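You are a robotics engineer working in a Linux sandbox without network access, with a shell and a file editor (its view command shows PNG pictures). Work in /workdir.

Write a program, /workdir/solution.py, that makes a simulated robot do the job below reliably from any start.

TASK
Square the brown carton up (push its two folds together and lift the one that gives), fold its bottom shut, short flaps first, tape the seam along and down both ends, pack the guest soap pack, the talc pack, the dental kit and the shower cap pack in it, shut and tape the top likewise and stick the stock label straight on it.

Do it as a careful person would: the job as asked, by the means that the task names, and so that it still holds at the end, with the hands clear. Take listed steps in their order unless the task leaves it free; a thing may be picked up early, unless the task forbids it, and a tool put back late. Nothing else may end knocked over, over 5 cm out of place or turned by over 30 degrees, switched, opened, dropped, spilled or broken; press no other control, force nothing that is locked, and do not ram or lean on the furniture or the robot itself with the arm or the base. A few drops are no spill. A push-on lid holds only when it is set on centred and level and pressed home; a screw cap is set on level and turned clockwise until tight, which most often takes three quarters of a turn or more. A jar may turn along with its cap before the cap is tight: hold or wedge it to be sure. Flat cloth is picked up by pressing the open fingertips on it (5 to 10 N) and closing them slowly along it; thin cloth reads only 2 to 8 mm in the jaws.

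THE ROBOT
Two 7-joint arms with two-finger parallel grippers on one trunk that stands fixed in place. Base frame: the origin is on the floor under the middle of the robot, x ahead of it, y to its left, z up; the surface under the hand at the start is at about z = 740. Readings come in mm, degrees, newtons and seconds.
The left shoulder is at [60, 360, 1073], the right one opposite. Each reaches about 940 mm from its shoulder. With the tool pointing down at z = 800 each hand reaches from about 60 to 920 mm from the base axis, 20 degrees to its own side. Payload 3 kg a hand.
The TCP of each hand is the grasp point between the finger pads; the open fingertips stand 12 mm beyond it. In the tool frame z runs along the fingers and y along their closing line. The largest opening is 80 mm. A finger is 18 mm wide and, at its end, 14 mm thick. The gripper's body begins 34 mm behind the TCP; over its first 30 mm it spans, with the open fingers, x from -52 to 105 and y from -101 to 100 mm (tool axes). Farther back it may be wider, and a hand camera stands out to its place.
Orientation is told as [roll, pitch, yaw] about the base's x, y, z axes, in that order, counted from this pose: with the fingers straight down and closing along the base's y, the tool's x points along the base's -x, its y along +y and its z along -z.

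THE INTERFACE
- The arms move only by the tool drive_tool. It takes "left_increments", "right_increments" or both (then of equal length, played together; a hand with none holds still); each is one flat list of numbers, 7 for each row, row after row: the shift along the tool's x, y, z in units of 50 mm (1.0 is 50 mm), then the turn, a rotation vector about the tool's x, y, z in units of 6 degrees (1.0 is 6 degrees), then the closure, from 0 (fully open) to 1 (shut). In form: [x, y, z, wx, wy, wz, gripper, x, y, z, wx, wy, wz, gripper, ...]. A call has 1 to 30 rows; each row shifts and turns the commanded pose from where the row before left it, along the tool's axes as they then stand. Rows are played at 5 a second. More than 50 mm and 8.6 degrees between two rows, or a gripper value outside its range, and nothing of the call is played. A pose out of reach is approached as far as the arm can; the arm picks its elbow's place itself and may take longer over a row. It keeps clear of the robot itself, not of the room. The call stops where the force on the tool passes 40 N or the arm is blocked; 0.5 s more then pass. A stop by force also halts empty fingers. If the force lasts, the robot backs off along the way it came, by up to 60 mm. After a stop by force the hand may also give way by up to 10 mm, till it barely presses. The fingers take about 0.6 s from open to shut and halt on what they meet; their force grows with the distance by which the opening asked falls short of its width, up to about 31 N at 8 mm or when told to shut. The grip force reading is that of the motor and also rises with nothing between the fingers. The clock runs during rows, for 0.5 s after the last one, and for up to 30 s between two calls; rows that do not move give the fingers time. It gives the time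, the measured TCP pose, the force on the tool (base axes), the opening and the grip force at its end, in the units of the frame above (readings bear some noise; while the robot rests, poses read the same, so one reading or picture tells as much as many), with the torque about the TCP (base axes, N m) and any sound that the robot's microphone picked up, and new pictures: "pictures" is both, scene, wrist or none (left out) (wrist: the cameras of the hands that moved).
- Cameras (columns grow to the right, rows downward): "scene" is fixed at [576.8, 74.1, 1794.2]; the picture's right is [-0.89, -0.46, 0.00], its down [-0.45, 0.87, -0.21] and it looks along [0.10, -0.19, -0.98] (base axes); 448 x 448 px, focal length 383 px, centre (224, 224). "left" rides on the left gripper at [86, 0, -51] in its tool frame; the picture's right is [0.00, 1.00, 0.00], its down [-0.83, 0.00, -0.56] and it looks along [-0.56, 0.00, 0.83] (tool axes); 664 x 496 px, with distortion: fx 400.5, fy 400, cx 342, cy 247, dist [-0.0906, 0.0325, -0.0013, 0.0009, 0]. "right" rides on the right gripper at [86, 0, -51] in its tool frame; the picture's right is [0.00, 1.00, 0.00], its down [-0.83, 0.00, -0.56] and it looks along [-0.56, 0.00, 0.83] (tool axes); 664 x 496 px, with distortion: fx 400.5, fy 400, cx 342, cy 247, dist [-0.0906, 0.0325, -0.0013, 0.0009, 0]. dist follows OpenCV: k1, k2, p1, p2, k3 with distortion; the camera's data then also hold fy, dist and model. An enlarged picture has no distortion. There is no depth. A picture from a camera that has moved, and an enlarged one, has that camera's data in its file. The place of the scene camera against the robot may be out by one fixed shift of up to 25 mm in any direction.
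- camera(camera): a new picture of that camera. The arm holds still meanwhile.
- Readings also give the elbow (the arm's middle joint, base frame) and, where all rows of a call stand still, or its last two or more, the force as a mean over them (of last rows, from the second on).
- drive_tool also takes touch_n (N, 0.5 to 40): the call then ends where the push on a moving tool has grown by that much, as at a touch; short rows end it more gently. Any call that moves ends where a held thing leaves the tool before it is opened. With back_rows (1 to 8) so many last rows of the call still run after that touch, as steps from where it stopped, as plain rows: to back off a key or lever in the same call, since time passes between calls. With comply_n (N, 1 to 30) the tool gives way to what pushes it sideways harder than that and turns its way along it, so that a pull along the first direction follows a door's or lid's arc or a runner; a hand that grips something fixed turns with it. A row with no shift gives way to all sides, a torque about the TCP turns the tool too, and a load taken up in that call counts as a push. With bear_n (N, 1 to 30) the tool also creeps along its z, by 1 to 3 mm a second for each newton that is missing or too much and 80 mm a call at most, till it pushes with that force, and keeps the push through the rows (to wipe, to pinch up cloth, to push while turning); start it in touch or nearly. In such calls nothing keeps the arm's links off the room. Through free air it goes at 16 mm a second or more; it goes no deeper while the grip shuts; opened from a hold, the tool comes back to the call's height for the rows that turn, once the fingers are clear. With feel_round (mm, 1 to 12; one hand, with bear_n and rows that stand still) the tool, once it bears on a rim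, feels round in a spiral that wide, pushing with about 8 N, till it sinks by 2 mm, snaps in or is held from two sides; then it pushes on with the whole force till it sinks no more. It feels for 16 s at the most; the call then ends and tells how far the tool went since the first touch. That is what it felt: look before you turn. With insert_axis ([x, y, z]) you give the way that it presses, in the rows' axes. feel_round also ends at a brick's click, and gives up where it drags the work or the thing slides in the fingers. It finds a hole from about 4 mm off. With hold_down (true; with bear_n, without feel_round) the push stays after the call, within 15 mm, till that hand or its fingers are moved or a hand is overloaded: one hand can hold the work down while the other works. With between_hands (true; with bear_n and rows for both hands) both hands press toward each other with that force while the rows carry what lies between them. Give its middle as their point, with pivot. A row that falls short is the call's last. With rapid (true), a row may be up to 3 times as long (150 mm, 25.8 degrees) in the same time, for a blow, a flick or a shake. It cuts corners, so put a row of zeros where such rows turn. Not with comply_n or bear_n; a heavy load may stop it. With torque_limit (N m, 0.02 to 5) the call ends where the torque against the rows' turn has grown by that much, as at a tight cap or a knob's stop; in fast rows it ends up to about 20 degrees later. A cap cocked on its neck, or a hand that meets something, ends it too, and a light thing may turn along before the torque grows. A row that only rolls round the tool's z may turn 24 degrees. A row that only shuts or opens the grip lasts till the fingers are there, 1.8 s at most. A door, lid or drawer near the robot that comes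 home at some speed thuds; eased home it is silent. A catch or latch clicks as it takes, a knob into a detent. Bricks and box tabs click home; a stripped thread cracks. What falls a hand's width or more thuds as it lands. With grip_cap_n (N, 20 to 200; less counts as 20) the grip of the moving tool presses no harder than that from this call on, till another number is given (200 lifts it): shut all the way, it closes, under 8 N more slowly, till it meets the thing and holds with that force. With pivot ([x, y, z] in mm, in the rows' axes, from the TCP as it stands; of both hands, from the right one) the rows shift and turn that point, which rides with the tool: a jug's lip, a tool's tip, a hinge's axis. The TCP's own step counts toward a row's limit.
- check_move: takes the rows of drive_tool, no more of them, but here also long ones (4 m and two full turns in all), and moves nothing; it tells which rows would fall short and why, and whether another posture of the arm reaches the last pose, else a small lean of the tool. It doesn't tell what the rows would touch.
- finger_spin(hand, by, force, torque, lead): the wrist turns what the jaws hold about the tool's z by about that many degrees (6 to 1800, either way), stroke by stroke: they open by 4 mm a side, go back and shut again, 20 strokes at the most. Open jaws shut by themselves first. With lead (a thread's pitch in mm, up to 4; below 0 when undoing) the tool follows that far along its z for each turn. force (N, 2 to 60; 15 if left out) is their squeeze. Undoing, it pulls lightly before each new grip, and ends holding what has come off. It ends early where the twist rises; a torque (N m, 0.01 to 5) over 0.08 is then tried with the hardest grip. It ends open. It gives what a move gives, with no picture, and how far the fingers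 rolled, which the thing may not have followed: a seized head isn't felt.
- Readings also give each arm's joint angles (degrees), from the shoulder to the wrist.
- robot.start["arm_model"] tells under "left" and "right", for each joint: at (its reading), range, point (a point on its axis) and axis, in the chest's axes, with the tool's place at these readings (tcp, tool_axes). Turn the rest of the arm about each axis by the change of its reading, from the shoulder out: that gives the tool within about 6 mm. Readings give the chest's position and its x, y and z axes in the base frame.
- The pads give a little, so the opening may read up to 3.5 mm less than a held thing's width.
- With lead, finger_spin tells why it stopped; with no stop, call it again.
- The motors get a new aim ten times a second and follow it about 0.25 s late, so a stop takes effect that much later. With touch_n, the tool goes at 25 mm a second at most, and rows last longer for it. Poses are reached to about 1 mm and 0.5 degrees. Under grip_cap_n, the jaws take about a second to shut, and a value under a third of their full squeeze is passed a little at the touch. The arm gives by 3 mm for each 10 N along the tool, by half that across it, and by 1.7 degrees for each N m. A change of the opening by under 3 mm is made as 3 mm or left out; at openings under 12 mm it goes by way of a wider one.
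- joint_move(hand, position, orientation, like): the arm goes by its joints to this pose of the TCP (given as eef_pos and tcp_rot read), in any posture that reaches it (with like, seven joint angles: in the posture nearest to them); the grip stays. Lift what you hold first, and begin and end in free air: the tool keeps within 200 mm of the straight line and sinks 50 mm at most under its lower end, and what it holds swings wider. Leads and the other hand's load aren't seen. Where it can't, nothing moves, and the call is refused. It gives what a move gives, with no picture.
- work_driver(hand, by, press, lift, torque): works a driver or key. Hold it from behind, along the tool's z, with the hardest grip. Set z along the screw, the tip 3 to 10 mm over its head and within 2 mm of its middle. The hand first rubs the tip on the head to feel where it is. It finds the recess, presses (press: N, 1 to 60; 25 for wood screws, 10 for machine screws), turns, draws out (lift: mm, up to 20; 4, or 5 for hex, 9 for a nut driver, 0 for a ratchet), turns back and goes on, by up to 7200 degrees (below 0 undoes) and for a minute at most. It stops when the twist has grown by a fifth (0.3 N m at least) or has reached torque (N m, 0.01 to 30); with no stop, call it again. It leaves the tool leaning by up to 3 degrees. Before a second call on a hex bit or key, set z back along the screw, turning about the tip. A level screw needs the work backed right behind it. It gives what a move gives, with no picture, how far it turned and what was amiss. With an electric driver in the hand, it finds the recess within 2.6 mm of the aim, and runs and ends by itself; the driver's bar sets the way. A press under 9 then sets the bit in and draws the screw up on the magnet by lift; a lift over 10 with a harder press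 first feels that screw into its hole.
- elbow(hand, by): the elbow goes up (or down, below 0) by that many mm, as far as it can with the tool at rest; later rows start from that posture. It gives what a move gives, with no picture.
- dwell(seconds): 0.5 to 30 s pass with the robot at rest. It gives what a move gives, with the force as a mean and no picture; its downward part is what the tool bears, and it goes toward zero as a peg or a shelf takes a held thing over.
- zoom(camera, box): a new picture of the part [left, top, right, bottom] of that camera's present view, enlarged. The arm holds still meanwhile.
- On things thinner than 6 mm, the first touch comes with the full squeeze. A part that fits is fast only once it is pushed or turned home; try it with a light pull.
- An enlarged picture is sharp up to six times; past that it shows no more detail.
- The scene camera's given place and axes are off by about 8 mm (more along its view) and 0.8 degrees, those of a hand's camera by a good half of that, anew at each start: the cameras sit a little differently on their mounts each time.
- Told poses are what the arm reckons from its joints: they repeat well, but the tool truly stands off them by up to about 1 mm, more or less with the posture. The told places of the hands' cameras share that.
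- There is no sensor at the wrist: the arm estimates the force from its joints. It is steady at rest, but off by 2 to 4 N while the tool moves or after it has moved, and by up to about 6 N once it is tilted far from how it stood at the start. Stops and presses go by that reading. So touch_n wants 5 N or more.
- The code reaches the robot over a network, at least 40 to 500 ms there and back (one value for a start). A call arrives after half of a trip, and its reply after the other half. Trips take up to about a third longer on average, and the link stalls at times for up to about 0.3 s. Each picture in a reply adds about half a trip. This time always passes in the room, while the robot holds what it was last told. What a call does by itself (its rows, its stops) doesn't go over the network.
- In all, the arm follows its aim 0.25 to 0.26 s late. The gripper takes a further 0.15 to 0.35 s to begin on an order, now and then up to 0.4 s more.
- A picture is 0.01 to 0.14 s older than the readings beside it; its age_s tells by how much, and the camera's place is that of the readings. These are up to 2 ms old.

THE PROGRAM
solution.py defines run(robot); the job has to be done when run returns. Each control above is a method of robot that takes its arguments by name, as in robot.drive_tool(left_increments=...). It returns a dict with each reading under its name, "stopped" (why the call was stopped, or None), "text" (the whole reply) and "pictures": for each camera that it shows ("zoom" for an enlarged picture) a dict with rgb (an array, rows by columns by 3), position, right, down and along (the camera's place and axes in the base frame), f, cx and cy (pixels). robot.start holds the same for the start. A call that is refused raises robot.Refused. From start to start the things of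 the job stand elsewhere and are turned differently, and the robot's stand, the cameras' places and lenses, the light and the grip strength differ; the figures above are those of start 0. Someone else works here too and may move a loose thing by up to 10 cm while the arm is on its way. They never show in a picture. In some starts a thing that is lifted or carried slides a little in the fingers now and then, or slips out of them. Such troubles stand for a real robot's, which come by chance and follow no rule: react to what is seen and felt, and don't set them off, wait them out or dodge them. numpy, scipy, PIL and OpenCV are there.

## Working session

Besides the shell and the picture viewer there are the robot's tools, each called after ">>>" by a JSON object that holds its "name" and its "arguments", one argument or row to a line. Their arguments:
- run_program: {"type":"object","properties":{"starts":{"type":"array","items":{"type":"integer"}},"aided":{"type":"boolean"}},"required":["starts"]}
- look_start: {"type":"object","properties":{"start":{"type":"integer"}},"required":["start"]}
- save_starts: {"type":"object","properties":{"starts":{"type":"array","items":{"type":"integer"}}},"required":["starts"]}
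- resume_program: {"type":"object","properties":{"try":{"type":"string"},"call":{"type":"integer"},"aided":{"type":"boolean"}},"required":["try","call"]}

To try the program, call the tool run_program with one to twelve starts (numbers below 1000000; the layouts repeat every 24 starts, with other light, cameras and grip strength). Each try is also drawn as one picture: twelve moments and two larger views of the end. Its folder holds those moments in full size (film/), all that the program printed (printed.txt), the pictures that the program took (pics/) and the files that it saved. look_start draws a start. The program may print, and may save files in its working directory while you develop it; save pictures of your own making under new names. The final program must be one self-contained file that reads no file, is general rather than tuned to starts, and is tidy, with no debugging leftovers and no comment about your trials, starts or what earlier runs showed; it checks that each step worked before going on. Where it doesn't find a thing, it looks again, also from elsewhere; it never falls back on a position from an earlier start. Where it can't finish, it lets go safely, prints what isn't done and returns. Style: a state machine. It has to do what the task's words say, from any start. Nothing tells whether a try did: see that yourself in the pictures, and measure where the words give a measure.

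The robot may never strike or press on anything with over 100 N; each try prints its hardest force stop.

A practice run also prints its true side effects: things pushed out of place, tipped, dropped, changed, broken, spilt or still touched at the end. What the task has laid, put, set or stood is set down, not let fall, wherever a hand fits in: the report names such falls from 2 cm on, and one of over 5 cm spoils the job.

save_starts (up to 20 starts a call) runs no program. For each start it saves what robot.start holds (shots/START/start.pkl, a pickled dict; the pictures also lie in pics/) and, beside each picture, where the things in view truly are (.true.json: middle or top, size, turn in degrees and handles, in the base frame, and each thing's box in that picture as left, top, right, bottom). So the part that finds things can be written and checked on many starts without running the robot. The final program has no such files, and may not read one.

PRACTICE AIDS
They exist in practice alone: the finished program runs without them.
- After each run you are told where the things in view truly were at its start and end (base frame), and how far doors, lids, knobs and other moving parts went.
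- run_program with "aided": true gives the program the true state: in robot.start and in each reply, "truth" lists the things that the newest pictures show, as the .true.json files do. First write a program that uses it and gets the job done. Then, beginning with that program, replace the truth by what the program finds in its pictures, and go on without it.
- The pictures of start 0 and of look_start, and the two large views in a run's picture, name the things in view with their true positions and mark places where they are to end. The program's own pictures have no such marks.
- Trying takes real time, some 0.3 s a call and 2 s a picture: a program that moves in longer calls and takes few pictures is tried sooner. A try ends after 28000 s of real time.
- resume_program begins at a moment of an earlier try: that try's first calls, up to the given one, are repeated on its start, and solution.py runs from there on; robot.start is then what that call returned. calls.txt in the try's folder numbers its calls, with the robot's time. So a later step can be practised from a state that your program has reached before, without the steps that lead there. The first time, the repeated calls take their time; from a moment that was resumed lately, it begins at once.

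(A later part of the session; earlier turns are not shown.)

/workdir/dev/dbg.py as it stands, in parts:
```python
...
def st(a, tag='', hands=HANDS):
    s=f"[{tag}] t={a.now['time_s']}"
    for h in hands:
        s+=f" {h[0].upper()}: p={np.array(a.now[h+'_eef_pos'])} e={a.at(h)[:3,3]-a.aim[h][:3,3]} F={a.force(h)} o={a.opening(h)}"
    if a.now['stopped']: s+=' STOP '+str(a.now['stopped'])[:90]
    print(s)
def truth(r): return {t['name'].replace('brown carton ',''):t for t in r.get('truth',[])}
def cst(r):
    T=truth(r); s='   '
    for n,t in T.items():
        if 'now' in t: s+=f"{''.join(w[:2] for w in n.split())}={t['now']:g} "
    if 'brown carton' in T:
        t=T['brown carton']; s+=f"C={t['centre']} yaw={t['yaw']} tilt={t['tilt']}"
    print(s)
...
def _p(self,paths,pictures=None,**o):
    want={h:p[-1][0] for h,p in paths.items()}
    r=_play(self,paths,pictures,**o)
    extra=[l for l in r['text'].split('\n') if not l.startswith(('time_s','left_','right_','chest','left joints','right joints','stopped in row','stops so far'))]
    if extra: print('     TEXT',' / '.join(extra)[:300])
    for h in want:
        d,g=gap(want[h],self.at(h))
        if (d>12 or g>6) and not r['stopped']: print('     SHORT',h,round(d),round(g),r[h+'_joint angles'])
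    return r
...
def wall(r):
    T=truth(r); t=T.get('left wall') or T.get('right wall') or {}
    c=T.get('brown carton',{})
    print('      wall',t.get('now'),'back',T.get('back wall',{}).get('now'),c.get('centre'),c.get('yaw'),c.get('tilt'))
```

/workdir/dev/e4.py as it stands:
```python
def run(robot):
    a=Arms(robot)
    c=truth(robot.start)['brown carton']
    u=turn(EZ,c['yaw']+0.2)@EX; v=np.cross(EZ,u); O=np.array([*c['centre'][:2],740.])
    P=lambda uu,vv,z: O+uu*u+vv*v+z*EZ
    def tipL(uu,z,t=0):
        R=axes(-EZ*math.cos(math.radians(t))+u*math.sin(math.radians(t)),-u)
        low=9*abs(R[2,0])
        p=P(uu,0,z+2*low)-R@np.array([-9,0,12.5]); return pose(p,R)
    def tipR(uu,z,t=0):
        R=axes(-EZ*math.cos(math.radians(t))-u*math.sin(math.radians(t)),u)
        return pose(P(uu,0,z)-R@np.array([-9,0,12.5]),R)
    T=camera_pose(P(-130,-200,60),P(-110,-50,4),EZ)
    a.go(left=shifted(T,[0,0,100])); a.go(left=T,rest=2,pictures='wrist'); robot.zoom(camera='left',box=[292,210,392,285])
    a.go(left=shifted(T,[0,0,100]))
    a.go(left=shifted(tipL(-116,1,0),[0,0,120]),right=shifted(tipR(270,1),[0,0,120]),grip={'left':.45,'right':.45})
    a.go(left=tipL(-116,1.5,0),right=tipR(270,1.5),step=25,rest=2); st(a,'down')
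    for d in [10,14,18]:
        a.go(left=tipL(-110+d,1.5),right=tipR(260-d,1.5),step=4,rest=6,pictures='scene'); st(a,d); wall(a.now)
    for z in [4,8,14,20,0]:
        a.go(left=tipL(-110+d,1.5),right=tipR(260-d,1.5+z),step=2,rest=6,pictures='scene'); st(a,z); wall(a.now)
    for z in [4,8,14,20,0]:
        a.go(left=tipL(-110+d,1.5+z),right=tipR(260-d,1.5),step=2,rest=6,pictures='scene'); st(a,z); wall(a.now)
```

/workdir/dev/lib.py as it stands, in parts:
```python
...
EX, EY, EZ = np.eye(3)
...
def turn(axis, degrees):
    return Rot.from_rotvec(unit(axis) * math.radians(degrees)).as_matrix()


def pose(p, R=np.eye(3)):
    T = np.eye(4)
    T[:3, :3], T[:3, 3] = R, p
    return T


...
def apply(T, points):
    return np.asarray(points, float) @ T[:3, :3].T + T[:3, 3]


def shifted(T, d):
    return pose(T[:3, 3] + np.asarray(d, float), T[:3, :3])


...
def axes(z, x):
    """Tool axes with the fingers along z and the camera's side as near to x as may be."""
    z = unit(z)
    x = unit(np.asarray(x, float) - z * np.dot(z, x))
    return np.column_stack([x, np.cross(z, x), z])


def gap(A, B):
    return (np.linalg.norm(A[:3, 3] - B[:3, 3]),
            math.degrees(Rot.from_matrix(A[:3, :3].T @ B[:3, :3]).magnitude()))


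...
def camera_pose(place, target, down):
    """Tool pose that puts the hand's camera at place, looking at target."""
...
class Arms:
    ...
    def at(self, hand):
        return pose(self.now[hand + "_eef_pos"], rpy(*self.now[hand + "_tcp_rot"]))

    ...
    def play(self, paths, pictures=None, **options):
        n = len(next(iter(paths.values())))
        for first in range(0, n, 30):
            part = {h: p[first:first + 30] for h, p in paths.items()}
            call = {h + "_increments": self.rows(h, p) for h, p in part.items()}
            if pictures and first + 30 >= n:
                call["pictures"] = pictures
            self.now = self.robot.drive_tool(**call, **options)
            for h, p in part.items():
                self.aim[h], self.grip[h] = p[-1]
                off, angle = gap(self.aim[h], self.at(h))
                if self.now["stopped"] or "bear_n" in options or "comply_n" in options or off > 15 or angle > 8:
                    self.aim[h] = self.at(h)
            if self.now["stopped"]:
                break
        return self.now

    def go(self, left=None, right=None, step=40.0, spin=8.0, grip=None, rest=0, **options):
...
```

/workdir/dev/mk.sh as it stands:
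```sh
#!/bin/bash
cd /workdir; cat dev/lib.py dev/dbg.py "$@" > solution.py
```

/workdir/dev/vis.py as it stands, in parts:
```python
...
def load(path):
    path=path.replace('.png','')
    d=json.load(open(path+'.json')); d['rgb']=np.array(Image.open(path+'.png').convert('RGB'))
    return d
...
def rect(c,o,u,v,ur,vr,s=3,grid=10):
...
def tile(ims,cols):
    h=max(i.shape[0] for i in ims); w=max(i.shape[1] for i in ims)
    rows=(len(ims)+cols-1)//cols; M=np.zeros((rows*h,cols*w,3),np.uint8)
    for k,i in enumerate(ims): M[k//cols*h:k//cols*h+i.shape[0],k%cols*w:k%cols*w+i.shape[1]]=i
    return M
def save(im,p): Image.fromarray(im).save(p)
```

>>> {"name": "run_program", "arguments": {
  "starts": [3],
  "aided": true
}}

```text
start 3: the program ran to its end; ended at 53 s after 19 calls; force stops 4, the hardest at 43 N; side effects: gc carton back is still touched; picture: runs/009_start3/film.png
truly, at the start (base frame, mm): brown carton middle [648.0, -176.0, 742.0], turned -56.0 degrees; guest soap pack middle [745.0, 182.0, 756.0], turned -166.0 degrees; brown carton inside top [611.0, -201.0, 818.0], turned -56.0 degrees; talc pack middle [808.0, 293.0, 757.0], turned -146.0 degrees; dental kit middle [602.0, 67.0, 754.0], turned -31.0 degrees; shower cap pack middle [612.0, 180.0, 754.0], turned 70.0 degrees; stock label middle [856.0, 104.0, 815.0], turned -93.0 degrees; brown carton left bottom flap middle [558.0, -195.0, 748.0], turned to 0.0 degrees (shut 90.0, open 0.0); brown carton front bottom flap middle [575.0, -226.0, 742.0], turned to 0.0 degrees (shut 90.0, open 0.0); brown carton left wall middle [628.0, -147.0, 748.0], turned to 2.0 degrees (shut 90.0, open 0.0); brown carton back bottom flap middle [659.0, -350.0, 751.0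], turned to 0.0 degrees (shut 90.0, open 0.0); brown carton left top flap middle [699.0, -99.0, 748.0], turned to 0.0 degrees (shut 90.0, open 0.0); brown carton front top flap middle [722.0, -126.0, 742.0], turned to 0.0 degrees (shut 90.0, open 0.0); brown carton back wall middle [733.0, -300.0, 751.0], turned to 178.0 degrees (shut 90.0, open 0.0); label feeder middle [882.0, 103.0, 777.0], turned -93.0 degrees; brown carton back top flap middle [806.0, -250.0, 751.0], turned to 0.0 degrees (shut 90.0, open 0.0)
truly, at the end (base frame, mm): brown carton middle [657.0, -190.0, 746.0], turned -56.0 degrees; guest soap pack middle [745.0, 182.0, 756.0], turned -166.0 degrees; brown carton inside top [622.0, -218.0, 822.0], turned -56.0 degrees; talc pack middle [808.0, 293.0, 757.0], turned -146.0 degrees; dental kit middle [602.0, 67.0, 754.0], turned -31.0 degrees; shower cap pack middle [612.0, 180.0, 754.0], turned 70.0 degrees; stock label middle [856.0, 104.0, 815.0], turned -93.0 degrees; brown carton right wall middle [760.0, -345.0, 742.0], turned to 2.0 degrees (shut 90.0, open 0.0); brown carton left wall middle [638.0, -161.0, 753.0], turned to 2.0 degrees (shut 90.0, open 0.0); brown carton back wall middle [741.0, -315.0, 749.0], turned to 178.0 degrees (shut 90.0, open 0.0); brown carton right top flap middle [831.0, -297.0, 742.0], turned to 0.0 degrees (shut 90.0, open 0.0); brown carton right bottom flap middle [690.0, -392.0, 742.0], turned to 0.0 degrees (shut 90.0, open 0.0); brown carton left top flap middle [709.0, -114.0, 753.0], turned to 0.0 degrees (shut 90.0, open 0.0); brown carton left bottom flap middle [567.0, -209.0, 753.0], turned to 0.0 degrees (shut 90.0, open 0.0); brown carton back top flap middle [815.0, -266.0, 749.0], turned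 to 0.0 degrees (shut 90.0, open 0.0); brown carton back bottom flap middle [667.0, -365.0, 749.0], turned to 0.0 degrees (shut 90.0, open 0.0)
truly, parts that move: brown carton left bottom flap turns from 90 (shut) to 0 (open) degrees: 0 at the start, 0 to 0 on the way, 0 at the end; brown carton front bottom flap turns from 90 (shut) to 0 (open) degrees: 0 at the start, 0 to 0.2 on the way, 0.2 at the end; brown carton left wall turns from 90 (shut) to 0 (open) degrees: 2 at the start, 2 to 2.9 on the way, 2 at the end; brown carton back bottom flap turns from 90 (shut) to 0 (open) degrees: 0 at the start, 0 to 0 on the way, 0 at the end; brown carton left top flap turns from 90 (shut) to 0 (open) degrees: 0 at the start, 0 to 0 on the way, 0 at the end; brown carton front top flap turns from 90 (shut) to 0 (open) degrees: 0 at the start, 0 to 0.1 on the way, 0.1 at the end; brown carton back wall turns from 90 (shut) to 0 (open) degrees: 178 at the start, 177.1 to 178 on the way, 178 at the end; brown carton back top flap turns from 90 (shut) to 0 (open) degrees: 0 at the start, 0 to 0 on the way, 0 at the end
 2.6] o=44.1 R: p=[ 796.3 -404.7  760.2] e=[0. 0. 0.] F=[ 1.1 -1.8 -1.6] o=44.1 STOP stopped in row 6 (left hand): the force on the tool passed its limit at 43 N (the readings
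      wall 2.0 back 178.0 [650.0, -180.0, 742.0] -57.0 0
[4] t=22.0 L: p=[585.9 -81.  754.6] e=[0. 0. 0.] F=[-3.6  4.7  2.9] o=44.1 R: p=[ 796.9 -405.1  763.3] e=[0. 0. 0.] F=[ 0.9 -2.1 -1.9] o=44.1 STOP stopped in row 11 (left hand): the force on the tool passed its limit at 43 N (the reading
      wall 2.0 back 178.0 [650.0, -181.0, 742.0] -57.0 0
[8] t=25.4 L: p=[586.1 -82.1 754.3] e=[0. 0. 0.] F=[-1.1  0.1  1.3] o=44.1 R: p=[ 795.9 -404.3  768.2] e=[0. 0. 0.] F=[-0.4 -0.5 -1.2] o=44.1 STOP stopped in row 12 (left hand): the force on the tool passed its limit at 43 N (the reading
      wall 2.0 back 178.0 [650.0, -182.0, 742.0] -57.0 0
[14] t=29.9 L: p=[591.3 -90.9 754.2] e=[0.1 1.6 0.2] F=[-0.9  1.   1. ] o=44.1 R: p=[ 789.6 -384.7  767.6] e=[ 0.5 -1.1 -0.4] F=[-0.6 -0.6 -1.1] o=44.1
      wall 2.0 back 178.0 [657.0, -191.0, 742.0] -56.0 0
[20] t=32.9 L: p=[591.3 -90.8 754.2] e=[0.1 1.7 0.2] F=[-0.7  1.   1.2] o=44.1 R: p=[ 789.3 -384.6  773.5] e=[ 0.2 -1.  -0.5] F=[-0.5 -0.4 -1.2] o=44.1
      wall 2.0 back 178.0 [657.0, -191.0, 742.0] -56.0 0
[0] t=37.1 L: p=[591.  -90.8 754.5] e=[-0.2  1.7  0.5] F=[-0.7  1.   1.2] o=44.1 R: p=[ 790.1 -384.7  760.5] e=[ 1.  -1.1  6.5] F=[-5.3 -0.4 14.3] o=44.1
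      wall 2.0 back 178.0 [657.0, -190.0, 746.0] -56.0 2
[4] t=39.7 L: p=[591.3 -90.5 758.4] e=[0.1 2.  0.4] F=[-0.5  0.1 -0.5] o=44.1 R: p=[ 790.1 -384.7  760.5] e=[ 1.  -1.1  6.5] F=[-2.9 -0.3 13.8] o=44.1
      wall 2.0 back 178.0 [657.0, -190.0, 746.0] -56.0 2
[8] t=42.5 L: p=[590.4 -91.7 762.4] e=[-0.8  0.8  0.4] F=[-0.  -0.4 -1.3] o=44.1 R: p=[ 790.2 -384.7  760.5] e=[ 1.1 -1.1  6.5] F=[-2.9 -0.4 13.8] o=44.1
      wall 2.0 back 178.0 [657.0, -190.0, 746.0] -56.0 2
[14] t=45.3 L: p=[591.3 -91.1 768.4] e=[0.1 1.4 0.4] F=[-2.2  0.9  0.1] o=44.1 R: p=[ 790.2 -384.7  760.5] e=[ 1.1 -1.1  6.5] F=[-2.8 -0.4 13.8] o=44.1
      wall 2.0 back 178.0 [657.0, -190.0, 746.0] -56.0 2
[20] t=48.2 L: p=[590.9 -90.9 774. ] e=[-0.3  1.6  0. ] F=[-1.8 -0.5  1.3] o=44.1 R: p=[ 790.2 -384.7  760.5] e=[ 1.1 -1.1  6.5] F=[-2.8 -0.3 13.8] o=44.1
      wall 2.0 back 178.0 [657.0, -190.0, 746.0] -56.0 2
[0] t=52.5 L: p=[591.2 -90.9 754.7] e=[-0.   1.6  0.7] F=[0.6 1.1 2.2] o=44.1 R: p=[ 790.2 -384.7  760.5] e=[ 1.1 -1.1  6.5] F=[-2.7 -0.4 13.7] o=44.1
      wall 2.0 back 178.0 [657.0, -190.0, 746.0] -56.0 2
```

```bash
cd /workdir; head -8 runs/009*/printed.txt | cut -c1-250; python3 -c "
from PIL import Image
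import glob
Image.open(glob.glob('runs/009*/pics/*zoom.png')[0]).rotate(180).save('dev/m1.png')"
```

```text
     TEXT left hand out of reach, approached as far as the arm can: row 9 (row 9: the arm would meet the other arm; short by 39.0 mm and 4.0 degrees)
     SHORT left 119 12 [33.7, 17.5, 9.7, 118.6, -42.2, 41.1, 93.5]
     TEXT left hand out of reach, approached as far as the arm can: row 1 (row 1: the arm would meet the other arm; short by 35.0 mm and 2.0 degrees)
     SHORT left 175 12 [33.7, 17.4, 9.7, 118.7, -42.2, 41.0, 93.4]
     TEXT left hand out of reach, approached as far as the arm can: row 1 (row 1: the arm would meet the other arm; short by 40.0 mm and 4.0 degrees)
     SHORT left 119 12 [33.7, 17.4, 9.7, 118.7, -42.2, 41.0, 93.4]
[down] t=12.0 L: p=[578.4 -73.1 753.9] e=[ 0.7 -0.5 -0.1] F=[-0.7  0.4  0.4] o=44.1 R: p=[ 804.3 -406.7  752.8] e=[-0.5  0.1 -1.2] F=[ 0.1 -0.1 -0.5] o=44.1
     SHORT right 13 1 [-8.5, 59.2, 7.3, 74.2, -9.8, 46.6, -121.8]
```

View /workdir/dev/m1.png

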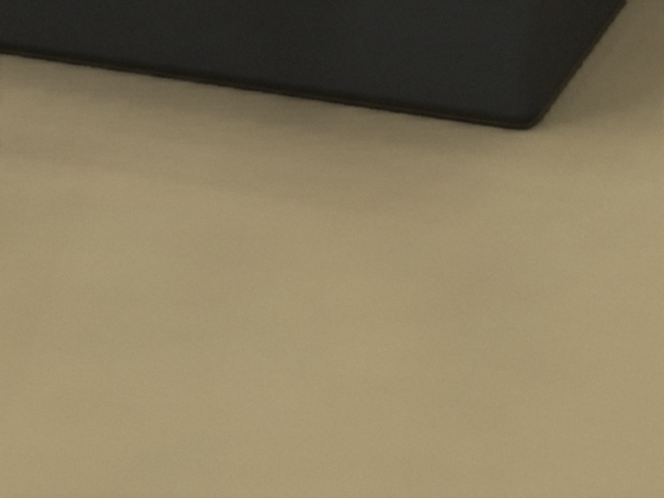

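```bash
cd /workdir; sed -n 9,15p runs/009*/printed.txt | cut -c1-200; python3 - <<'E'
s=open('dev/lib.py').read()
s=s.replace('''                off, angle = gap(self.aim[h], self.at(h))
                if self.now["stopped"] or "bear_n" in options or "comply_n" in options or off > 15 or angle > 8:
''','''                short = h + " hand out of reach" in self.now["text"]
                if self.now["stopped"] or "bear_n" in options or "comply_n" in options or short:
''')
open('dev/lib.py','w').write(s)
s=open('dev/dbg.py').read()
s=s.replace("if (d>12 or g>6) and not r['stopped']","if h+' hand out of reach' in r['text']")
open('dev/dbg.py','w').write(s)
s=open('dev/e4.py').read()
s=s.replace("    T=camera_pose","    a.go(right=shifted(tipR(270,1),[0,0,120]))\n    T=camera_pose").replace("P(-130,-200,60),P(-110,-50,4)","P(-150,-180,60),P(-110,-50,4)").replace("[10,14,18]","[6,10,13]").replace("[4,8,14,20,0]","[3,6,10,0]")
open('dev/e4.py','w').write(s)
E
dev/mk.sh dev/e4.py
```

```text
[10] t=15.1 L: p=[584.  -79.1 754.1] e=[-2.7  6.7  0.1] F=[-16.2  19.7   7.8] o=44.1 R: p=[ 798.  -401.8  756.7] e=[  4.4 -11.6   2.7] F=[ 12.4 -19.2  -0.8] o=44.1
      wall 2.9 back 177.1 [649.0, -178.0, 742.0] -56.0 0
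[14] t=16.6 L: p=[584.6 -79.4 753.9] e=[0. 0. 0.] F=[-24.6  29.5  12.1] o=44.1 R: p=[ 797.1 -403.2  757.9] e=[0. 0. 0.] F=[ 18.8 -26.2  -0.5] o=44.1 STOP stopped in row 3 (left hand): the force on the
      wall 2.0 back 178.0 [649.0, -179.0, 742.0] -56.0 0
[18] t=18.8 L: p=[585.1 -80.4 754.5] e=[0. 0. 0.] F=[-2.2  2.9  2.6] o=44.1 R: p=[ 796.3 -404.7  760.2] e=[0. 0. 0.] F=[ 1.1 -1.8 -1.6] o=44.1 STOP stopped in row 6 (left hand): the force on the tool 
      wall 2.0 back 178.0 [650.0, -180.0, 742.0] -57.0 0
[4] t=22.0 L: p=[585.9 -81.  754.6] e=[0. 0. 0.] F=[-3.6  4.7  2.9] o=44.1 R: p=[ 796.9 -405.1  763.3] e=[0. 0. 0.] F=[ 0.9 -2.1 -1.9] o=44.1 STOP stopped in row 11 (left hand): the force on the tool 
```

>>> {"name": "run_program", "arguments": {
  "starts": [3],
  "aided": true
}}

```text
start 3: the program ran to its end; ended at 48 s after 18 calls; force stops 0; side effects: gc carton is still touched; gc carton right is still touched; gc carton back is still touched; gc carton left is still touched; picture: runs/010_start3/film.png
truly, at the start (base frame, mm): brown carton middle [648.0, -176.0, 742.0], turned -56.0 degrees; guest soap pack middle [745.0, 182.0, 756.0], turned -166.0 degrees; brown carton inside top [611.0, -201.0, 818.0], turned -56.0 degrees; talc pack middle [808.0, 293.0, 757.0], turned -146.0 degrees; dental kit middle [602.0, 67.0, 754.0], turned -31.0 degrees; shower cap pack middle [612.0, 180.0, 754.0], turned 70.0 degrees; stock label middle [856.0, 104.0, 815.0], turned -93.0 degrees; brown carton left bottom flap middle [558.0, -195.0, 748.0], turned to 0.0 degrees (shut 90.0, open 0.0); brown carton front bottom flap middle [575.0, -226.0, 742.0], turned to 0.0 degrees (shut 90.0, open 0.0); brown carton left wall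 middle [628.0, -147.0, 748.0], turned to 2.0 degrees (shut 90.0, open 0.0); brown carton back bottom flap middle [659.0, -350.0, 751.0], turned to 0.0 degrees (shut 90.0, open 0.0); brown carton left top flap middle [699.0, -99.0, 748.0], turned to 0.0 degrees (shut 90.0, open 0.0); brown carton front top flap middle [722.0, -126.0, 742.0], turned to 0.0 degrees (shut 90.0, open 0.0); brown carton back wall middle [733.0, -300.0, 751.0], turned to 178.0 degrees (shut 90.0, open 0.0); label feeder middle [882.0, 103.0, 777.0], turned -93.0 degrees; brown carton back top flap middle [806.0, -250.0, 751.0], turned to 0.0 degrees (shut 90.0, open 0.0)
truly, at the end (base frame, mm): brown carton middle [650.0, -178.0, 742.0], turned -57.0 degrees; guest soap pack middle [745.0, 182.0, 756.0], turned -166.0 degrees; brown carton inside top [613.0, -202.0, 818.0], turned -57.0 degrees; talc pack middle [808.0, 293.0, 757.0], turned -146.0 degrees; dental kit middle [602.0, 67.0, 754.0], turned -31.0 degrees; shower cap pack middle [612.0, 180.0, 754.0], turned 70.0 degrees; stock label middle [856.0, 104.0, 815.0], turned -93.0 degrees; brown carton left wall middle [630.0, -148.0, 751.0], turned to 3.8 degrees (shut 90.0, open 0.0); brown carton right wall middle [752.0, -332.0, 747.0], turned to 3.8 degrees (shut 90.0, open 0.0); brown carton left bottom flap middle [559.0, -195.0, 750.0], turned to 0.0 degrees (shut 90.0, open 0.0); brown carton right bottom flap middle [681.0, -379.0, 747.0], turned to -0.0 degrees (shut 90.0, open 0.0); brown carton back wall middle [732.0, -303.0, 756.0], turned to 176.2 degrees (shut 90.0, open 0.0); brown carton left top flap middle [701.0, -101.0, 751.0], turned to 0.0 degrees (shut 90.0, open 0.0); brown carton right top flap middle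 [823.0, -285.0, 747.0], turned to -0.0 degrees (shut 90.0, open 0.0); brown carton back bottom flap middle [658.0, -352.0, 755.0], turned to 0.0 degrees (shut 90.0, open 0.0); brown carton front bottom flap middle [576.0, -227.0, 742.0], turned to 0.2 degrees (shut 90.0, open 0.0)
truly, parts that move: brown carton left bottom flap turns from 90 (shut) to 0 (open) degrees: 0 at the start, 0 to 0 on the way, 0 at the end; brown carton front bottom flap turns from 90 (shut) to 0 (open) degrees: 0 at the start, 0 to 0.2 on the way, 0.2 at the end; brown carton left wall turns from 90 (shut) to 0 (open) degrees: 2 at the start, 2 to 7.6 on the way, 3.8 at the end; brown carton back bottom flap turns from 90 (shut) to 0 (open) degrees: 0 at the start, 0 to 0 on the way, 0 at the end; brown carton left top flap turns from 90 (shut) to 0 (open) degrees: 0 at the start, 0 to 0 on the way, 0 at the end; brown carton front top flap turns from 90 (shut) to 0 (open) degrees: 0 at the start, 0 to 0 on the way, 0 at the end; brown carton back wall turns from 90 (shut) to 0 (open) degrees: 178 at the start, 172.4 to 178 on the way, 176.2 at the end; brown carton back top flap turns from 90 (shut) to 0 (open) degrees: 0 at the start, 0 to 0 on the way, 0 at the end
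=44.1 R: p=[ 804.4 -407.1  753.1] e=[-0.4 -0.3 -0.9] F=[-0.  -0.3 -0.8] o=44.1
[6] t=19.6 L: p=[582.6 -78.6 753.8] e=[-1.9  3.9 -0.2] F=[-11.4  11.5   4.4] o=44.1 R: p=[ 797.9 -400.7  754.8] e=[ 2.1 -7.2  0.8] F=[  8.4 -12.3  -1.4] o=44.1
      wall 2.0 back 178.0 [649.0, -177.0, 742.0] -56.0 0
[10] t=22.1 L: p=[583.1 -79.  753.9] e=[-3.6  6.8 -0.1] F=[-18.5  20.2   8.2] o=44.1 R: p=[ 797.4 -401.2  756.3] e=[  3.8 -11.    2.3] F=[ 13.  -19.7  -0.9] o=44.1
      wall 3.1 back 176.9 [649.0, -177.0, 742.0] -56.0 0
[13] t=24.6 L: p=[583.5 -79.5 754. ] e=[-4.9  8.8  0. ] F=[-22.9  26.1  10.9] o=44.1 R: p=[ 796.8 -402.1  758.4] e=[  4.9 -14.4   4.4] F=[ 17.2 -25.4  -0.4] o=44.1
      wall 3.9 back 176.1 [649.0, -178.0, 742.0] -56.0 0
[3] t=27.3 L: p=[583.7 -79.6 754. ] e=[-4.7  8.7  0. ] F=[-22.2  25.7  10.7] o=44.1 R: p=[ 796.9 -402.   761.2] e=[  5.  -14.3   4.2] F=[ 16.8 -25.3  -0.3] o=44.1
      wall 4.9 back 175.1 [650.0, -178.0, 742.0] -56.0 0
[6] t=30.0 L: p=[583.9 -79.7 754. ] e=[-4.5  8.6  0. ] F=[-21.7  25.3  10.4] o=44.1 R: p=[ 796.8 -402.2  764.1] e=[  4.9 -14.5   4.1] F=[ 16.1 -24.4  -0.4] o=44.1
      wall 6.0 back 174.1 [650.0, -178.0, 742.0] -56.0 0
[10] t=32.7 L: p=[584.  -79.7 753.9] e=[-4.4  8.6 -0.1] F=[-21.1  24.9  10.1] o=44.1 R: p=[ 796.7 -401.8  768.1] e=[  4.8 -14.1   4.1] F=[ 16.4 -24.2   0.6] o=44.1
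      wall 7.6 back 172.4 [650.0, -178.0, 742.0] -56.0 0
[0] t=36.1 L: p=[584.2 -79.8 753.9] e=[-4.2  8.5 -0.1] F=[-20.8  24.7  10. ] o=44.1 R: p=[ 797.  -402.8  758.7] e=[  5.1 -15.1   4.7] F=[ 18.  -26.    2.5] o=44.1
      wall 3.9 back 176.1 [650.0, -178.0, 742.0] -56.0 0
[3] t=38.7 L: p=[584.2 -79.8 754. ] e=[-4.2  8.5 -3. ] F=[-19.3  24.1   4.5] o=44.1 R: p=[ 796.9 -402.8  758.5] e=[  5.  -15.1   4.5] F=[ 17.6 -26.1   2.4] o=44.1
      wall 3.8 back 176.2 [650.0, -178.0, 742.0] -56.0 0
[6] t=41.4 L: p=[583.4 -79.4 753.8] e=[-5.   8.9 -6.2] F=[-19.1  23.1  -0.6] o=44.1 R: p=[ 796.6 -401.9  757.8] e=[  4.7 -14.2   3.8] F=[ 16.4 -24.9   2.1] o=44.1
      wall 3.6 back 176.4 [649.0, -178.0, 742.0] -56.0 0
[10] t=44.1 L: p=[583.3 -79.2 757.7] e=[-5.1  9.1 -6.3] F=[-18.   23.8  -1.1] o=44.1 R: p=[ 796.6 -401.9  757.7] e=[  4.7 -14.2   3.7] F=[ 16.4 -24.9   1.9] o=44.1
      wall 4.5 back 175.5 [649.0, -177.0, 744.0] -56.0 1
[0] t=47.4 L: p=[584.1 -79.3 753.8] e=[-4.3  9.  -0.2] F=[-19.8  27.4  11.7] o=44.1 R: p=[ 796.6 -402.4  758.3] e=[  4.7 -14.7   4.3] F=[ 17.1 -25.4   2.1] o=44.1
      wall 3.8 back 176.2 [650.0, -178.0, 742.0] -57.0 0
```

```bash
cd /workdir; head -8 runs/010*/printed.txt | cut -c1-200; python3 -c "
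from PIL import Image
import glob
Image.open(glob.glob('runs/010*/pics/*zoom.png')[0]).rotate(180).save('dev/m1.png')"
```

```text
[down] t=16.7 L: p=[577.1 -72.5 754.1] e=[-0.6  0.1  0.1] F=[-1.9  0.1 -0.8] o=44.1 R: p=[ 804.4 -407.1  753.1] e=[-0.4 -0.3 -0.9] F=[-0.  -0.3 -0.8] o=44.1
[6] t=19.6 L: p=[582.6 -78.6 753.8] e=[-1.9  3.9 -0.2] F=[-11.4  11.5   4.4] o=44.1 R: p=[ 797.9 -400.7  754.8] e=[ 2.1 -7.2  0.8] F=[  8.4 -12.3  -1.4] o=44.1
      wall 2.0 back 178.0 [649.0, -177.0, 742.0] -56.0 0
[10] t=22.1 L: p=[583.1 -79.  753.9] e=[-3.6  6.8 -0.1] F=[-18.5  20.2   8.2] o=44.1 R: p=[ 797.4 -401.2  756.3] e=[  3.8 -11.    2.3] F=[ 13.  -19.7  -0.9] o=44.1
      wall 3.1 back 176.9 [649.0, -177.0, 742.0] -56.0 0
[13] t=24.6 L: p=[583.5 -79.5 754. ] e=[-4.9  8.8  0. ] F=[-22.9  26.1  10.9] o=44.1 R: p=[ 796.8 -402.1  758.4] e=[  4.9 -14.4   4.4] F=[ 17.2 -25.4  -0.4] o=44.1
      wall 3.9 back 176.1 [649.0, -178.0, 742.0] -56.0 0
[3] t=27.3 L: p=[583.7 -79.6 754. ] e=[-4.7  8.7  0. ] F=[-22.2  25.7  10.7] o=44.1 R: p=[ 796.9 -402.   761.2] e=[  5.  -14.3   4.2] F=[ 16.8 -25.3  -0.3] o=44.1
```

View /workdir/dev/m1.png

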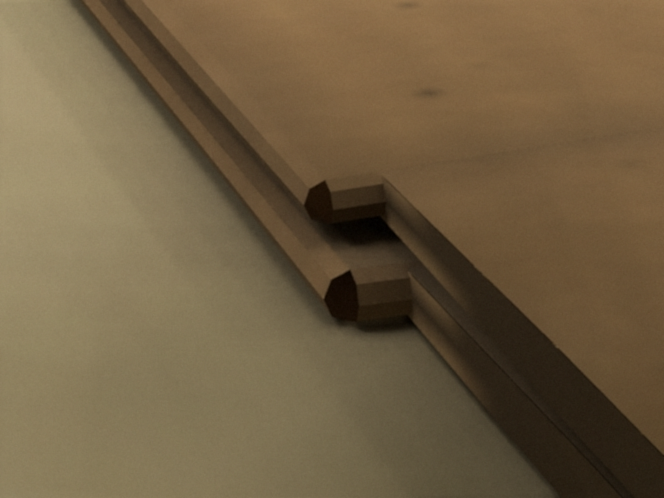

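```bash
cd /workdir; cat > dev/e5.py <<'E'
def run(robot):
    a=Arms(robot)
    c=truth(robot.start)['brown carton']
    u=turn(EZ,c['yaw']+0.2)@EX; v=np.cross(EZ,u); O=np.array([*c['centre'][:2],740.])
    P=lambda uu,vv,z: O+uu*u+vv*v+z*EZ
    def tipL(uu,z,t=0):
        R=axes(-EZ*math.cos(math.radians(t))+u*math.sin(math.radians(t)),-u)
        low=9*abs(R[2,0])
        p=P(uu,0,z+2*low)-R@np.array([-9,0,12.5]); return pose(p,R)
    def tipR(uu,z,t=0):
        R=axes(-EZ*math.cos(math.radians(t))-u*math.sin(math.radians(t)),u)
        return pose(P(uu,0,z)-R@np.array([-9,0,12.5]),R)
    sin=lambda d: math.sin(math.radians(d)); cos=lambda d: math.cos(math.radians(d))
    a.go(left=shifted(tipL(-116,1,0),[0,0,120]),right=shifted(tipR(270,1),[0,0,120]),grip={'left':.45,'right':.45})
    a.go(left=tipL(-116,1.5,0),right=tipR(270,1.5),step=25,rest=2); st(a,'down')
    a.go(left=tipL(-110+12,1.5),right=tipR(260-13,1.5),step=4,rest=4); st(a,'squeeze')
    def both(th):
        k=np.interp(th,[0,8,25,90],[1,1,.25,.1])
        return tipL(-110+12*k,1.5,np.interp(th,[15,45],[0,27])),tipR(110+150*cos(th)-13*k+3*sin(th),1.5+150*sin(th)-np.interp(th,[0,30,90],[0,0,20]))
    last=0
    for th in [8,25,45,60,75,90]:
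        L,R=zip(*[both(t) for t in np.linspace(last,th,8)[1:]]); last=th
        a.go(left=list(L),right=list(R),rest=2,pictures='scene'); st(a,th); wall(a.now)
    for k in range(3):
        a.go(right=shifted(a.aim['right'],u*30),step=10,rest=2,pictures='scene'); st(a,k); wall(a.now)
    robot.dwell(seconds=10); cst(robot.camera(camera='scene'))
E
dev/mk.sh dev/e5.py
```

```text
(no output)
```

>>> {"name": "run_program", "arguments": {
  "starts": [3],
  "aided": true
}}

```text
start 3: the program ran to its end; ended at 46 s after 14 calls; force stops 0; side effects: none; picture: runs/011_start3/film.png
truly, at the start (base frame, mm): brown carton middle [648.0, -176.0, 742.0], turned -56.0 degrees; guest soap pack middle [745.0, 182.0, 756.0], turned -166.0 degrees; brown carton inside top [611.0, -201.0, 818.0], turned -56.0 degrees; talc pack middle [808.0, 293.0, 757.0], turned -146.0 degrees; dental kit middle [602.0, 67.0, 754.0], turned -31.0 degrees; shower cap pack middle [612.0, 180.0, 754.0], turned 70.0 degrees; stock label middle [856.0, 104.0, 815.0], turned -93.0 degrees; brown carton left bottom flap middle [558.0, -195.0, 748.0], turned to 0.0 degrees (shut 90.0, open 0.0); brown carton front bottom flap middle [575.0, -226.0, 742.0], turned to 0.0 degrees (shut 90.0, open 0.0); brown carton left wall middle [628.0, -147.0, 748.0], turned to 2.0 degrees (shut 90.0, open 0.0); brown carton back bottom flap middle [659.0, -350.0, 751.0], turned to 0.0 degrees (shut 90.0, open 0.0); brown carton left top flap middle [699.0, -99.0, 748.0], turned to 0.0 degrees (shut 90.0, open 0.0); brown carton front top flap middle [722.0, -126.0, 742.0], turned to 0.0 degrees (shut 90.0, open 0.0); brown carton back wall middle [733.0, -300.0, 751.0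], turned to 178.0 degrees (shut 90.0, open 0.0); label feeder middle [882.0, 103.0, 777.0], turned -93.0 degrees; brown carton back top flap middle [806.0, -250.0, 751.0], turned to 0.0 degrees (shut 90.0, open 0.0)
truly, at the end (base frame, mm): brown carton middle [650.0, -178.0, 742.0], turned -56.0 degrees; guest soap pack middle [745.0, 182.0, 756.0], turned -166.0 degrees; brown carton inside top [613.0, -203.0, 818.0], turned -56.0 degrees; talc pack middle [808.0, 293.0, 757.0], turned -146.0 degrees; dental kit middle [602.0, 67.0, 754.0], turned -31.0 degrees; shower cap pack middle [612.0, 180.0, 754.0], turned 70.0 degrees; stock label middle [856.0, 104.0, 815.0], turned -93.0 degrees; brown carton left wall middle [616.0, -129.0, 799.0], turned to 46.2 degrees (shut 90.0, open 0.0); brown carton right wall middle [741.0, -313.0, 797.0], turned to 46.2 degrees (shut 90.0, open 0.0); brown carton back wall middle [708.0, -264.0, 854.0], turned to 133.8 degrees (shut 90.0, open 0.0); brown carton left bottom flap middle [546.0, -176.0, 799.0], turned to 0.0 degrees (shut 90.0, open 0.0); brown carton left top flap middle [686.0, -81.0, 799.0], turned to 0.0 degrees (shut 90.0, open 0.0); brown carton right top flap middle [811.0, -265.0, 796.0], turned to -0.0 degrees (shut 90.0, open 0.0); brown carton right bottom flap middle [671.0, -361.0, 796.0], turned to -0.0 degrees (shut 90.0, open 0.0); brown carton back top flap middle [781.0, -214.0, 854.0], turned to 0.0 degrees (shut 90.0, open 0.0); brown carton back bottom flap middle [634.0, -313.0, 854.0], turned to 0.0 degrees (shut 90.0, open 0.0)
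truly, parts that move: brown carton left bottom flap turns from 90 (shut) to 0 (open) degrees: 0 at the start, 0 to 0 on the way, 0 at the end; brown carton front bottom flap turns from 90 (shut) to 0 (open) degrees: 0 at the start, 0 to 0.1 on the way, 0.1 at the end; brown carton left wall turns from 90 (shut) to 0 (open) degrees: 2 at the start, 2 to 106 on the way, 46.2 at the end; brown carton back bottom flap turns from 90 (shut) to 0 (open) degrees: 0 at the start, 0 to 0 on the way, 0 at the end; brown carton left top flap turns from 90 (shut) to 0 (open) degrees: 0 at the start, 0 to 0 on the way, 0 at the end; brown carton front top flap turns from 90 (shut) to 0 (open) degrees: 0 at the start, 0 to 0.1 on the way, 0.1 at the end; brown carton back wall turns from 90 (shut) to 0 (open) degrees: 178 at the start, 74 to 178 on the way, 133.8 at the end; brown carton back top flap turns from 90 (shut) to 0 (open) degrees: 0 at the start, 0 to 0 on the way, 0 at the end
[down] t=7.8 L: p=[577.5 -72.2 754.8] e=[-0.2  0.4  0.8] F=[-1.3 -0.2  0.8] o=44.1 R: p=[ 804.2 -406.8  752.9] e=[-0.6 -0.  -1.1] F=[ 0.   0.7 -0.7] o=44.1
[squeeze] t=10.7 L: p=[583.2 -79.8 754.3] e=[-4.7  7.7  0.3] F=[-19.3  24.1  10.6] o=44.1 R: p=[ 797.  -402.2  757.6] e=[  5.1 -14.5   3.6] F=[ 16.4 -23.8  -0.1] o=43.8
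[8] t=13.3 L: p=[583.5 -79.8 754.1] e=[-4.4  7.7  0.1] F=[-18.4  23.6  10. ] o=44.1 R: p=[ 796.2 -399.9  779.5] e=[  4.9 -13.    4.6] F=[ 14.2 -21.4   1.9] o=43.8
      wall 12.1 back 167.9 [650.0, -178.0, 742.0] -56.0 0
[25] t=16.2 L: p=[580.3 -76.9 754.1] e=[-1.5  1.6 -1.2] F=[-3.7  4.3 -1.2] o=44.1 R: p=[ 791.1 -387.5  818.3] e=[ 0.9 -2.3  0.9] F=[ 2.1 -5.5 -0.8] o=44.1
      wall 25.7 back 154.3 [649.0, -177.0, 744.0] -56.0 1
[45] t=19.3 L: p=[578.6 -74.4 756.1] e=[-1.2  1.3 -0.6] F=[-2.4  3.1 -0.9] o=44.1 R: p=[ 774.7 -363.7  855.8] e=[ 0.5 -2.   0.7] F=[ 2.5 -3.9 -0.4] o=44.1
      wall 47.4 back 132.6 [648.0, -176.0, 745.0] -56.0 2
[60] t=22.2 L: p=[578.9 -74.4 755.6] e=[-0.7  1.  -1.1] F=[-3.4  2.5 -0.8] o=44.1 R: p=[ 757.9 -338.   874.4] e=[ 0.6 -1.2  0.5] F=[ 1.8 -2.3  1.4] o=44.1
      wall 62.7 back 117.3 [649.0, -177.0, 745.0] -56.0 2
[75] t=25.1 L: p=[579.2 -74.7 756.2] e=[-0.2  0.3 -0.5] F=[-3.8  3.1  0.3] o=44.1 R: p=[ 737.1 -307.6  883.4] e=[-0.3 -0.1 -0.5] F=[ 0.9 -2.  -0.6] o=44.1
      wall 78.7 back 101.3 [649.0, -177.0, 746.0] -56.0 2
[90] t=27.9 L: p=[578.9 -73.  755.2] e=[-0.2  1.7 -1.5] F=[-4.6  4.8 -2.3] o=44.1 R: p=[ 717.5 -277.3  884. ] e=[ 1.7 -1.5  0. ] F=[ 3.1 -5.9  0.3] o=44.1
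      wall 106.0 back 74.0 [670.0, -207.0, 757.0] -56.0 3
[0] t=30.1 L: p=[578.8 -74.4 756.3] e=[-0.3  0.3 -0.4] F=[-2.5  1.7  0.5] o=44.1 R: p=[ 732.5 -301.4  882.9] e=[-0.2 -0.8 -1.1] F=[-0.5 -0.2 -1.4] o=44.1
      wall 80.5 back 99.5 [651.0, -180.0, 743.0] -56.0 0
[1] t=32.2 L: p=[578.7 -74.3 756.5] e=[-0.4  0.4 -0.2] F=[-2.4  1.6  0.9] o=44.1 R: p=[ 749.1 -325.6  883.6] e=[-0.5 -0.1 -0.4] F=[-0.4 -0.4 -0.7] o=44.1
      wall 68.1 back 111.9 [650.0, -178.0, 742.0] -56.0 0
[2] t=34.2 L: p=[578.7 -74.4 756.4] e=[-0.4  0.3 -0.3] F=[-2.2  1.4  0.8] o=44.1 R: p=[ 766.5 -350.4  883. ] e=[ 0.1 -0.1 -1. ] F=[-0.3 -0.4 -0.4] o=44.1
      wall 46.2 back 133.8 [650.0, -178.0, 742.0] -56.0 0
   lewa=46.2 bawa=133.8 lebofl=0 letofl=0 batofl=0 babofl=0 frbofl=0.1 frtofl=0.1 C=[650.0, -178.0, 742.0] yaw=-56.0 tilt=0
```

```bash
cd /workdir; cat > dev/e6.py <<'E'
def run(robot):
    a=Arms(robot)
    a.go(right=camera_pose([540,-560,1000],[560,-560,770],[1,0,0]),pictures='wrist',rest=1)
    g=truth(a.now)['blue tape gun']; print(g)
    G=pose(g['centre'],turn(EZ,g['yaw']))
    for c,t,d in [([135,-40,170],[135,-40,20],G[:3,0]),([135,-160,90],[130,-40,0],EZ),([110,90,100],[130,-40,0],EZ)]:
        T=camera_pose(apply(G,c),apply(G,t),d)
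        a.go(right=shifted(T,[0,0,50]));a.go(right=T,rest=2); st(a,'gun',['right'])
        robot.zoom(camera='right',box=[182,127,502,367])
    T=camera_pose(apply(G,[-60,140,70]),apply(G,[-60,0,0]),EZ)
    a.go(right=T,rest=2,pictures='wrist')
E
dev/mk.sh dev/e6.py
```

```text
(no output)
```

>>> {"name": "run_program", "arguments": {
  "starts": [4],
  "aided": true
}}

```text
start 4: the program ran to its end; ended at 22 s after 11 calls; force stops 0; side effects: none; picture: runs/012_start4/film.png
truly, at the start (base frame, mm): brown carton middle [510.0, -219.0, 742.0], turned -82.0 degrees; guest soap pack middle [460.0, -29.0, 756.0], turned 89.0 degrees; brown carton inside top [466.0, -226.0, 818.0], turned -82.0 degrees; talc pack middle [662.0, 80.0, 757.0], turned 75.0 degrees; dental kit middle [489.0, 94.0, 754.0], turned -167.0 degrees; shower cap pack middle [530.0, 218.0, 754.0], turned -41.0 degrees; stock label middle [719.0, -51.0, 815.0], turned -127.0 degrees; brown carton back wall middle [531.0, -368.0, 751.0], turned to 178.0 degrees (shut 90.0, open 0.0); brown carton back bottom flap middle [443.0, -380.0, 751.0], turned to 0.0 degrees (shut 90.0, open 0.0); brown carton front bottom flap middle [422.0, -232.0, 742.0], turned to 0.0 degrees (shut 90.0, open 0.0); brown carton back top flap middle [619.0, -355.0, 751.0], turned to 0.0 degrees (shut 90.0, open 0.0); brown carton left wall middle [505.0, -185.0, 748.0], turned to 2.0 degrees (shut 90.0, open 0.0); brown carton left bottom flap middle [421.0, -197.0, 748.0], turned to 0.0 degrees (shut 90.0, open 0.0); brown carton front top flap middle [598.0, -207.0, 742.0], turned to 0.0 degrees (shut 90.0, open 0.0); brown carton left top flap middle [589.0, -173.0, 748.0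], turned to 0.0 degrees (shut 90.0, open 0.0); blue tape gun middle [590.0, -583.0, 769.0], turned 3.0 degrees
truly, at the end (base frame, mm): guest soap pack middle [460.0, -29.0, 756.0], turned 89.0 degrees; brown carton inside top [466.0, -226.0, 818.0], turned -82.0 degrees; talc pack middle [662.0, 80.0, 757.0], turned 75.0 degrees; dental kit middle [489.0, 94.0, 754.0], turned -167.0 degrees; shower cap pack middle [530.0, 218.0, 754.0], turned -41.0 degrees; stock label middle [719.0, -51.0, 815.0], turned -127.0 degrees; blue tape gun middle [590.0, -583.0, 769.0], turned 3.0 degrees; brown carton back wall middle [531.0, -368.0, 751.0], turned to 178.0 degrees (shut 90.0, open 0.0); brown carton back bottom flap middle [443.0, -380.0, 751.0], turned to 0.0 degrees (shut 90.0, open 0.0); brown carton back top flap middle [619.0, -355.0, 751.0], turned to 0.0 degrees (shut 90.0, open 0.0); brown carton front bottom flap middle [422.0, -232.0, 742.0], turned to 0.0 degrees (shut 90.0, open 0.0); brown carton front top flap middle [598.0, -207.0, 742.0], turned to 0.0 degrees (shut 90.0, open 0.0); label feeder middle [740.0, -67.0, 777.0], turned -127.0 degrees; brown carton left wall middle [505.0, -185.0, 748.0], turned to 2.0 degrees (shut 90.0, open 0.0); brown carton left bottom flap middle [421.0, -197.0, 748.0], turned to 0.0 degrees (shut 90.0, open 0.0); brown carton left top flap middle [589.0, -173.0, 748.0], turned to 0.0 degrees (shut 90.0, open 0.0)
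truly, parts that move: brown carton back wall turns from 90 (shut) to 0 (open) degrees: 178 at the start, 178 to 178 on the way, 178 at the end; brown carton back bottom flap turns from 90 (shut) to 0 (open) degrees: 0 at the start, 0 to 0 on the way, 0 at the end; brown carton front bottom flap turns from 90 (shut) to 0 (open) degrees: 0 at the start, 0 to 0 on the way, 0 at the end; brown carton back top flap turns from 90 (shut) to 0 (open) degrees: 0 at the start, 0 to 0 on the way, 0 at the end; brown carton left wall turns from 90 (shut) to 0 (open) degrees: 2 at the start, 2 to 2 on the way, 2 at the end; brown carton left bottom flap turns from 90 (shut) to 0 (open) degrees: 0 at the start, 0 to 0 on the way, 0 at the end; brown carton front top flap turns from 90 (shut) to 0 (open) degrees: 0 at the start, 0 to 0 on the way, 0 at the end; brown carton left top flap turns from 90 (shut) to 0 (open) degrees: 0 at the start, 0 to 0 on the way, 0 at the end
{'name': 'blue tape gun', 'centre': [590.0, -583.0, 769.0], 'size': [307.0, 125.0, 58.0], 'yaw': 3.0, 'tilt': 0, 'foot_top_z': [740.0, 798.0], 'handles': [[497.0, -605.0, 769.0]]}
     TEXT right hand out of reach, approached as far as the arm can: row 4 (row 4: the arm is stretched; short by 27.0 mm and 1.0 degrees)
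     SHORT right 64 2 [-14.9, 72.1, -6.5, 25.7, -4.8, 112.6, -20.9]
     TEXT right hand out of reach, approached as far as the arm can: row 1 (row 1: the arm is stretched; short by 27.0 mm and 1.0 degrees)
     SHORT right 84 2 [-14.8, 72.3, -6.6, 25.4, -5.0, 112.8, -21.3]
[gun] t=5.7 R: p=[ 708.7 -595.6  903.4] e=[0. 0. 0.] F=[-2.4 -2.2 -1.8] o=80.1
[gun] t=11.5 R: p=[ 723.  -637.8  838. ] e=[-1.   0.4 -1. ] F=[-2.2 -3.3  0. ] o=80.1
[gun] t=19.0 R: p=[ 714.4 -583.1  847. ] e=[-0.7  0.  -1.3] F=[-2.8 -2.4  0.4] o=80.1
```

```bash
cd /workdir/dev; python3 - <<'E'
from vis import *
import glob
Z=sorted(glob.glob('../runs/012*/pics/*zoom.png')); Rr=sorted(glob.glob('../runs/012*/pics/*right.png'))
c,s=np.cos(np.radians(3)),np.sin(np.radians(3))
ims=[rect(load(Z[0]),[590,-583,793],[c,s,0],[-s,c,0],(75,175),(-75,5),7,5)]+[load(z)['rgb'][::-1,::-1] for z in Z[1:]]+[load(Rr[-1])['rgb'][::-1,::-1]]
save(tile(ims,2),'m2.png')
E
```

```text
(no output)
```

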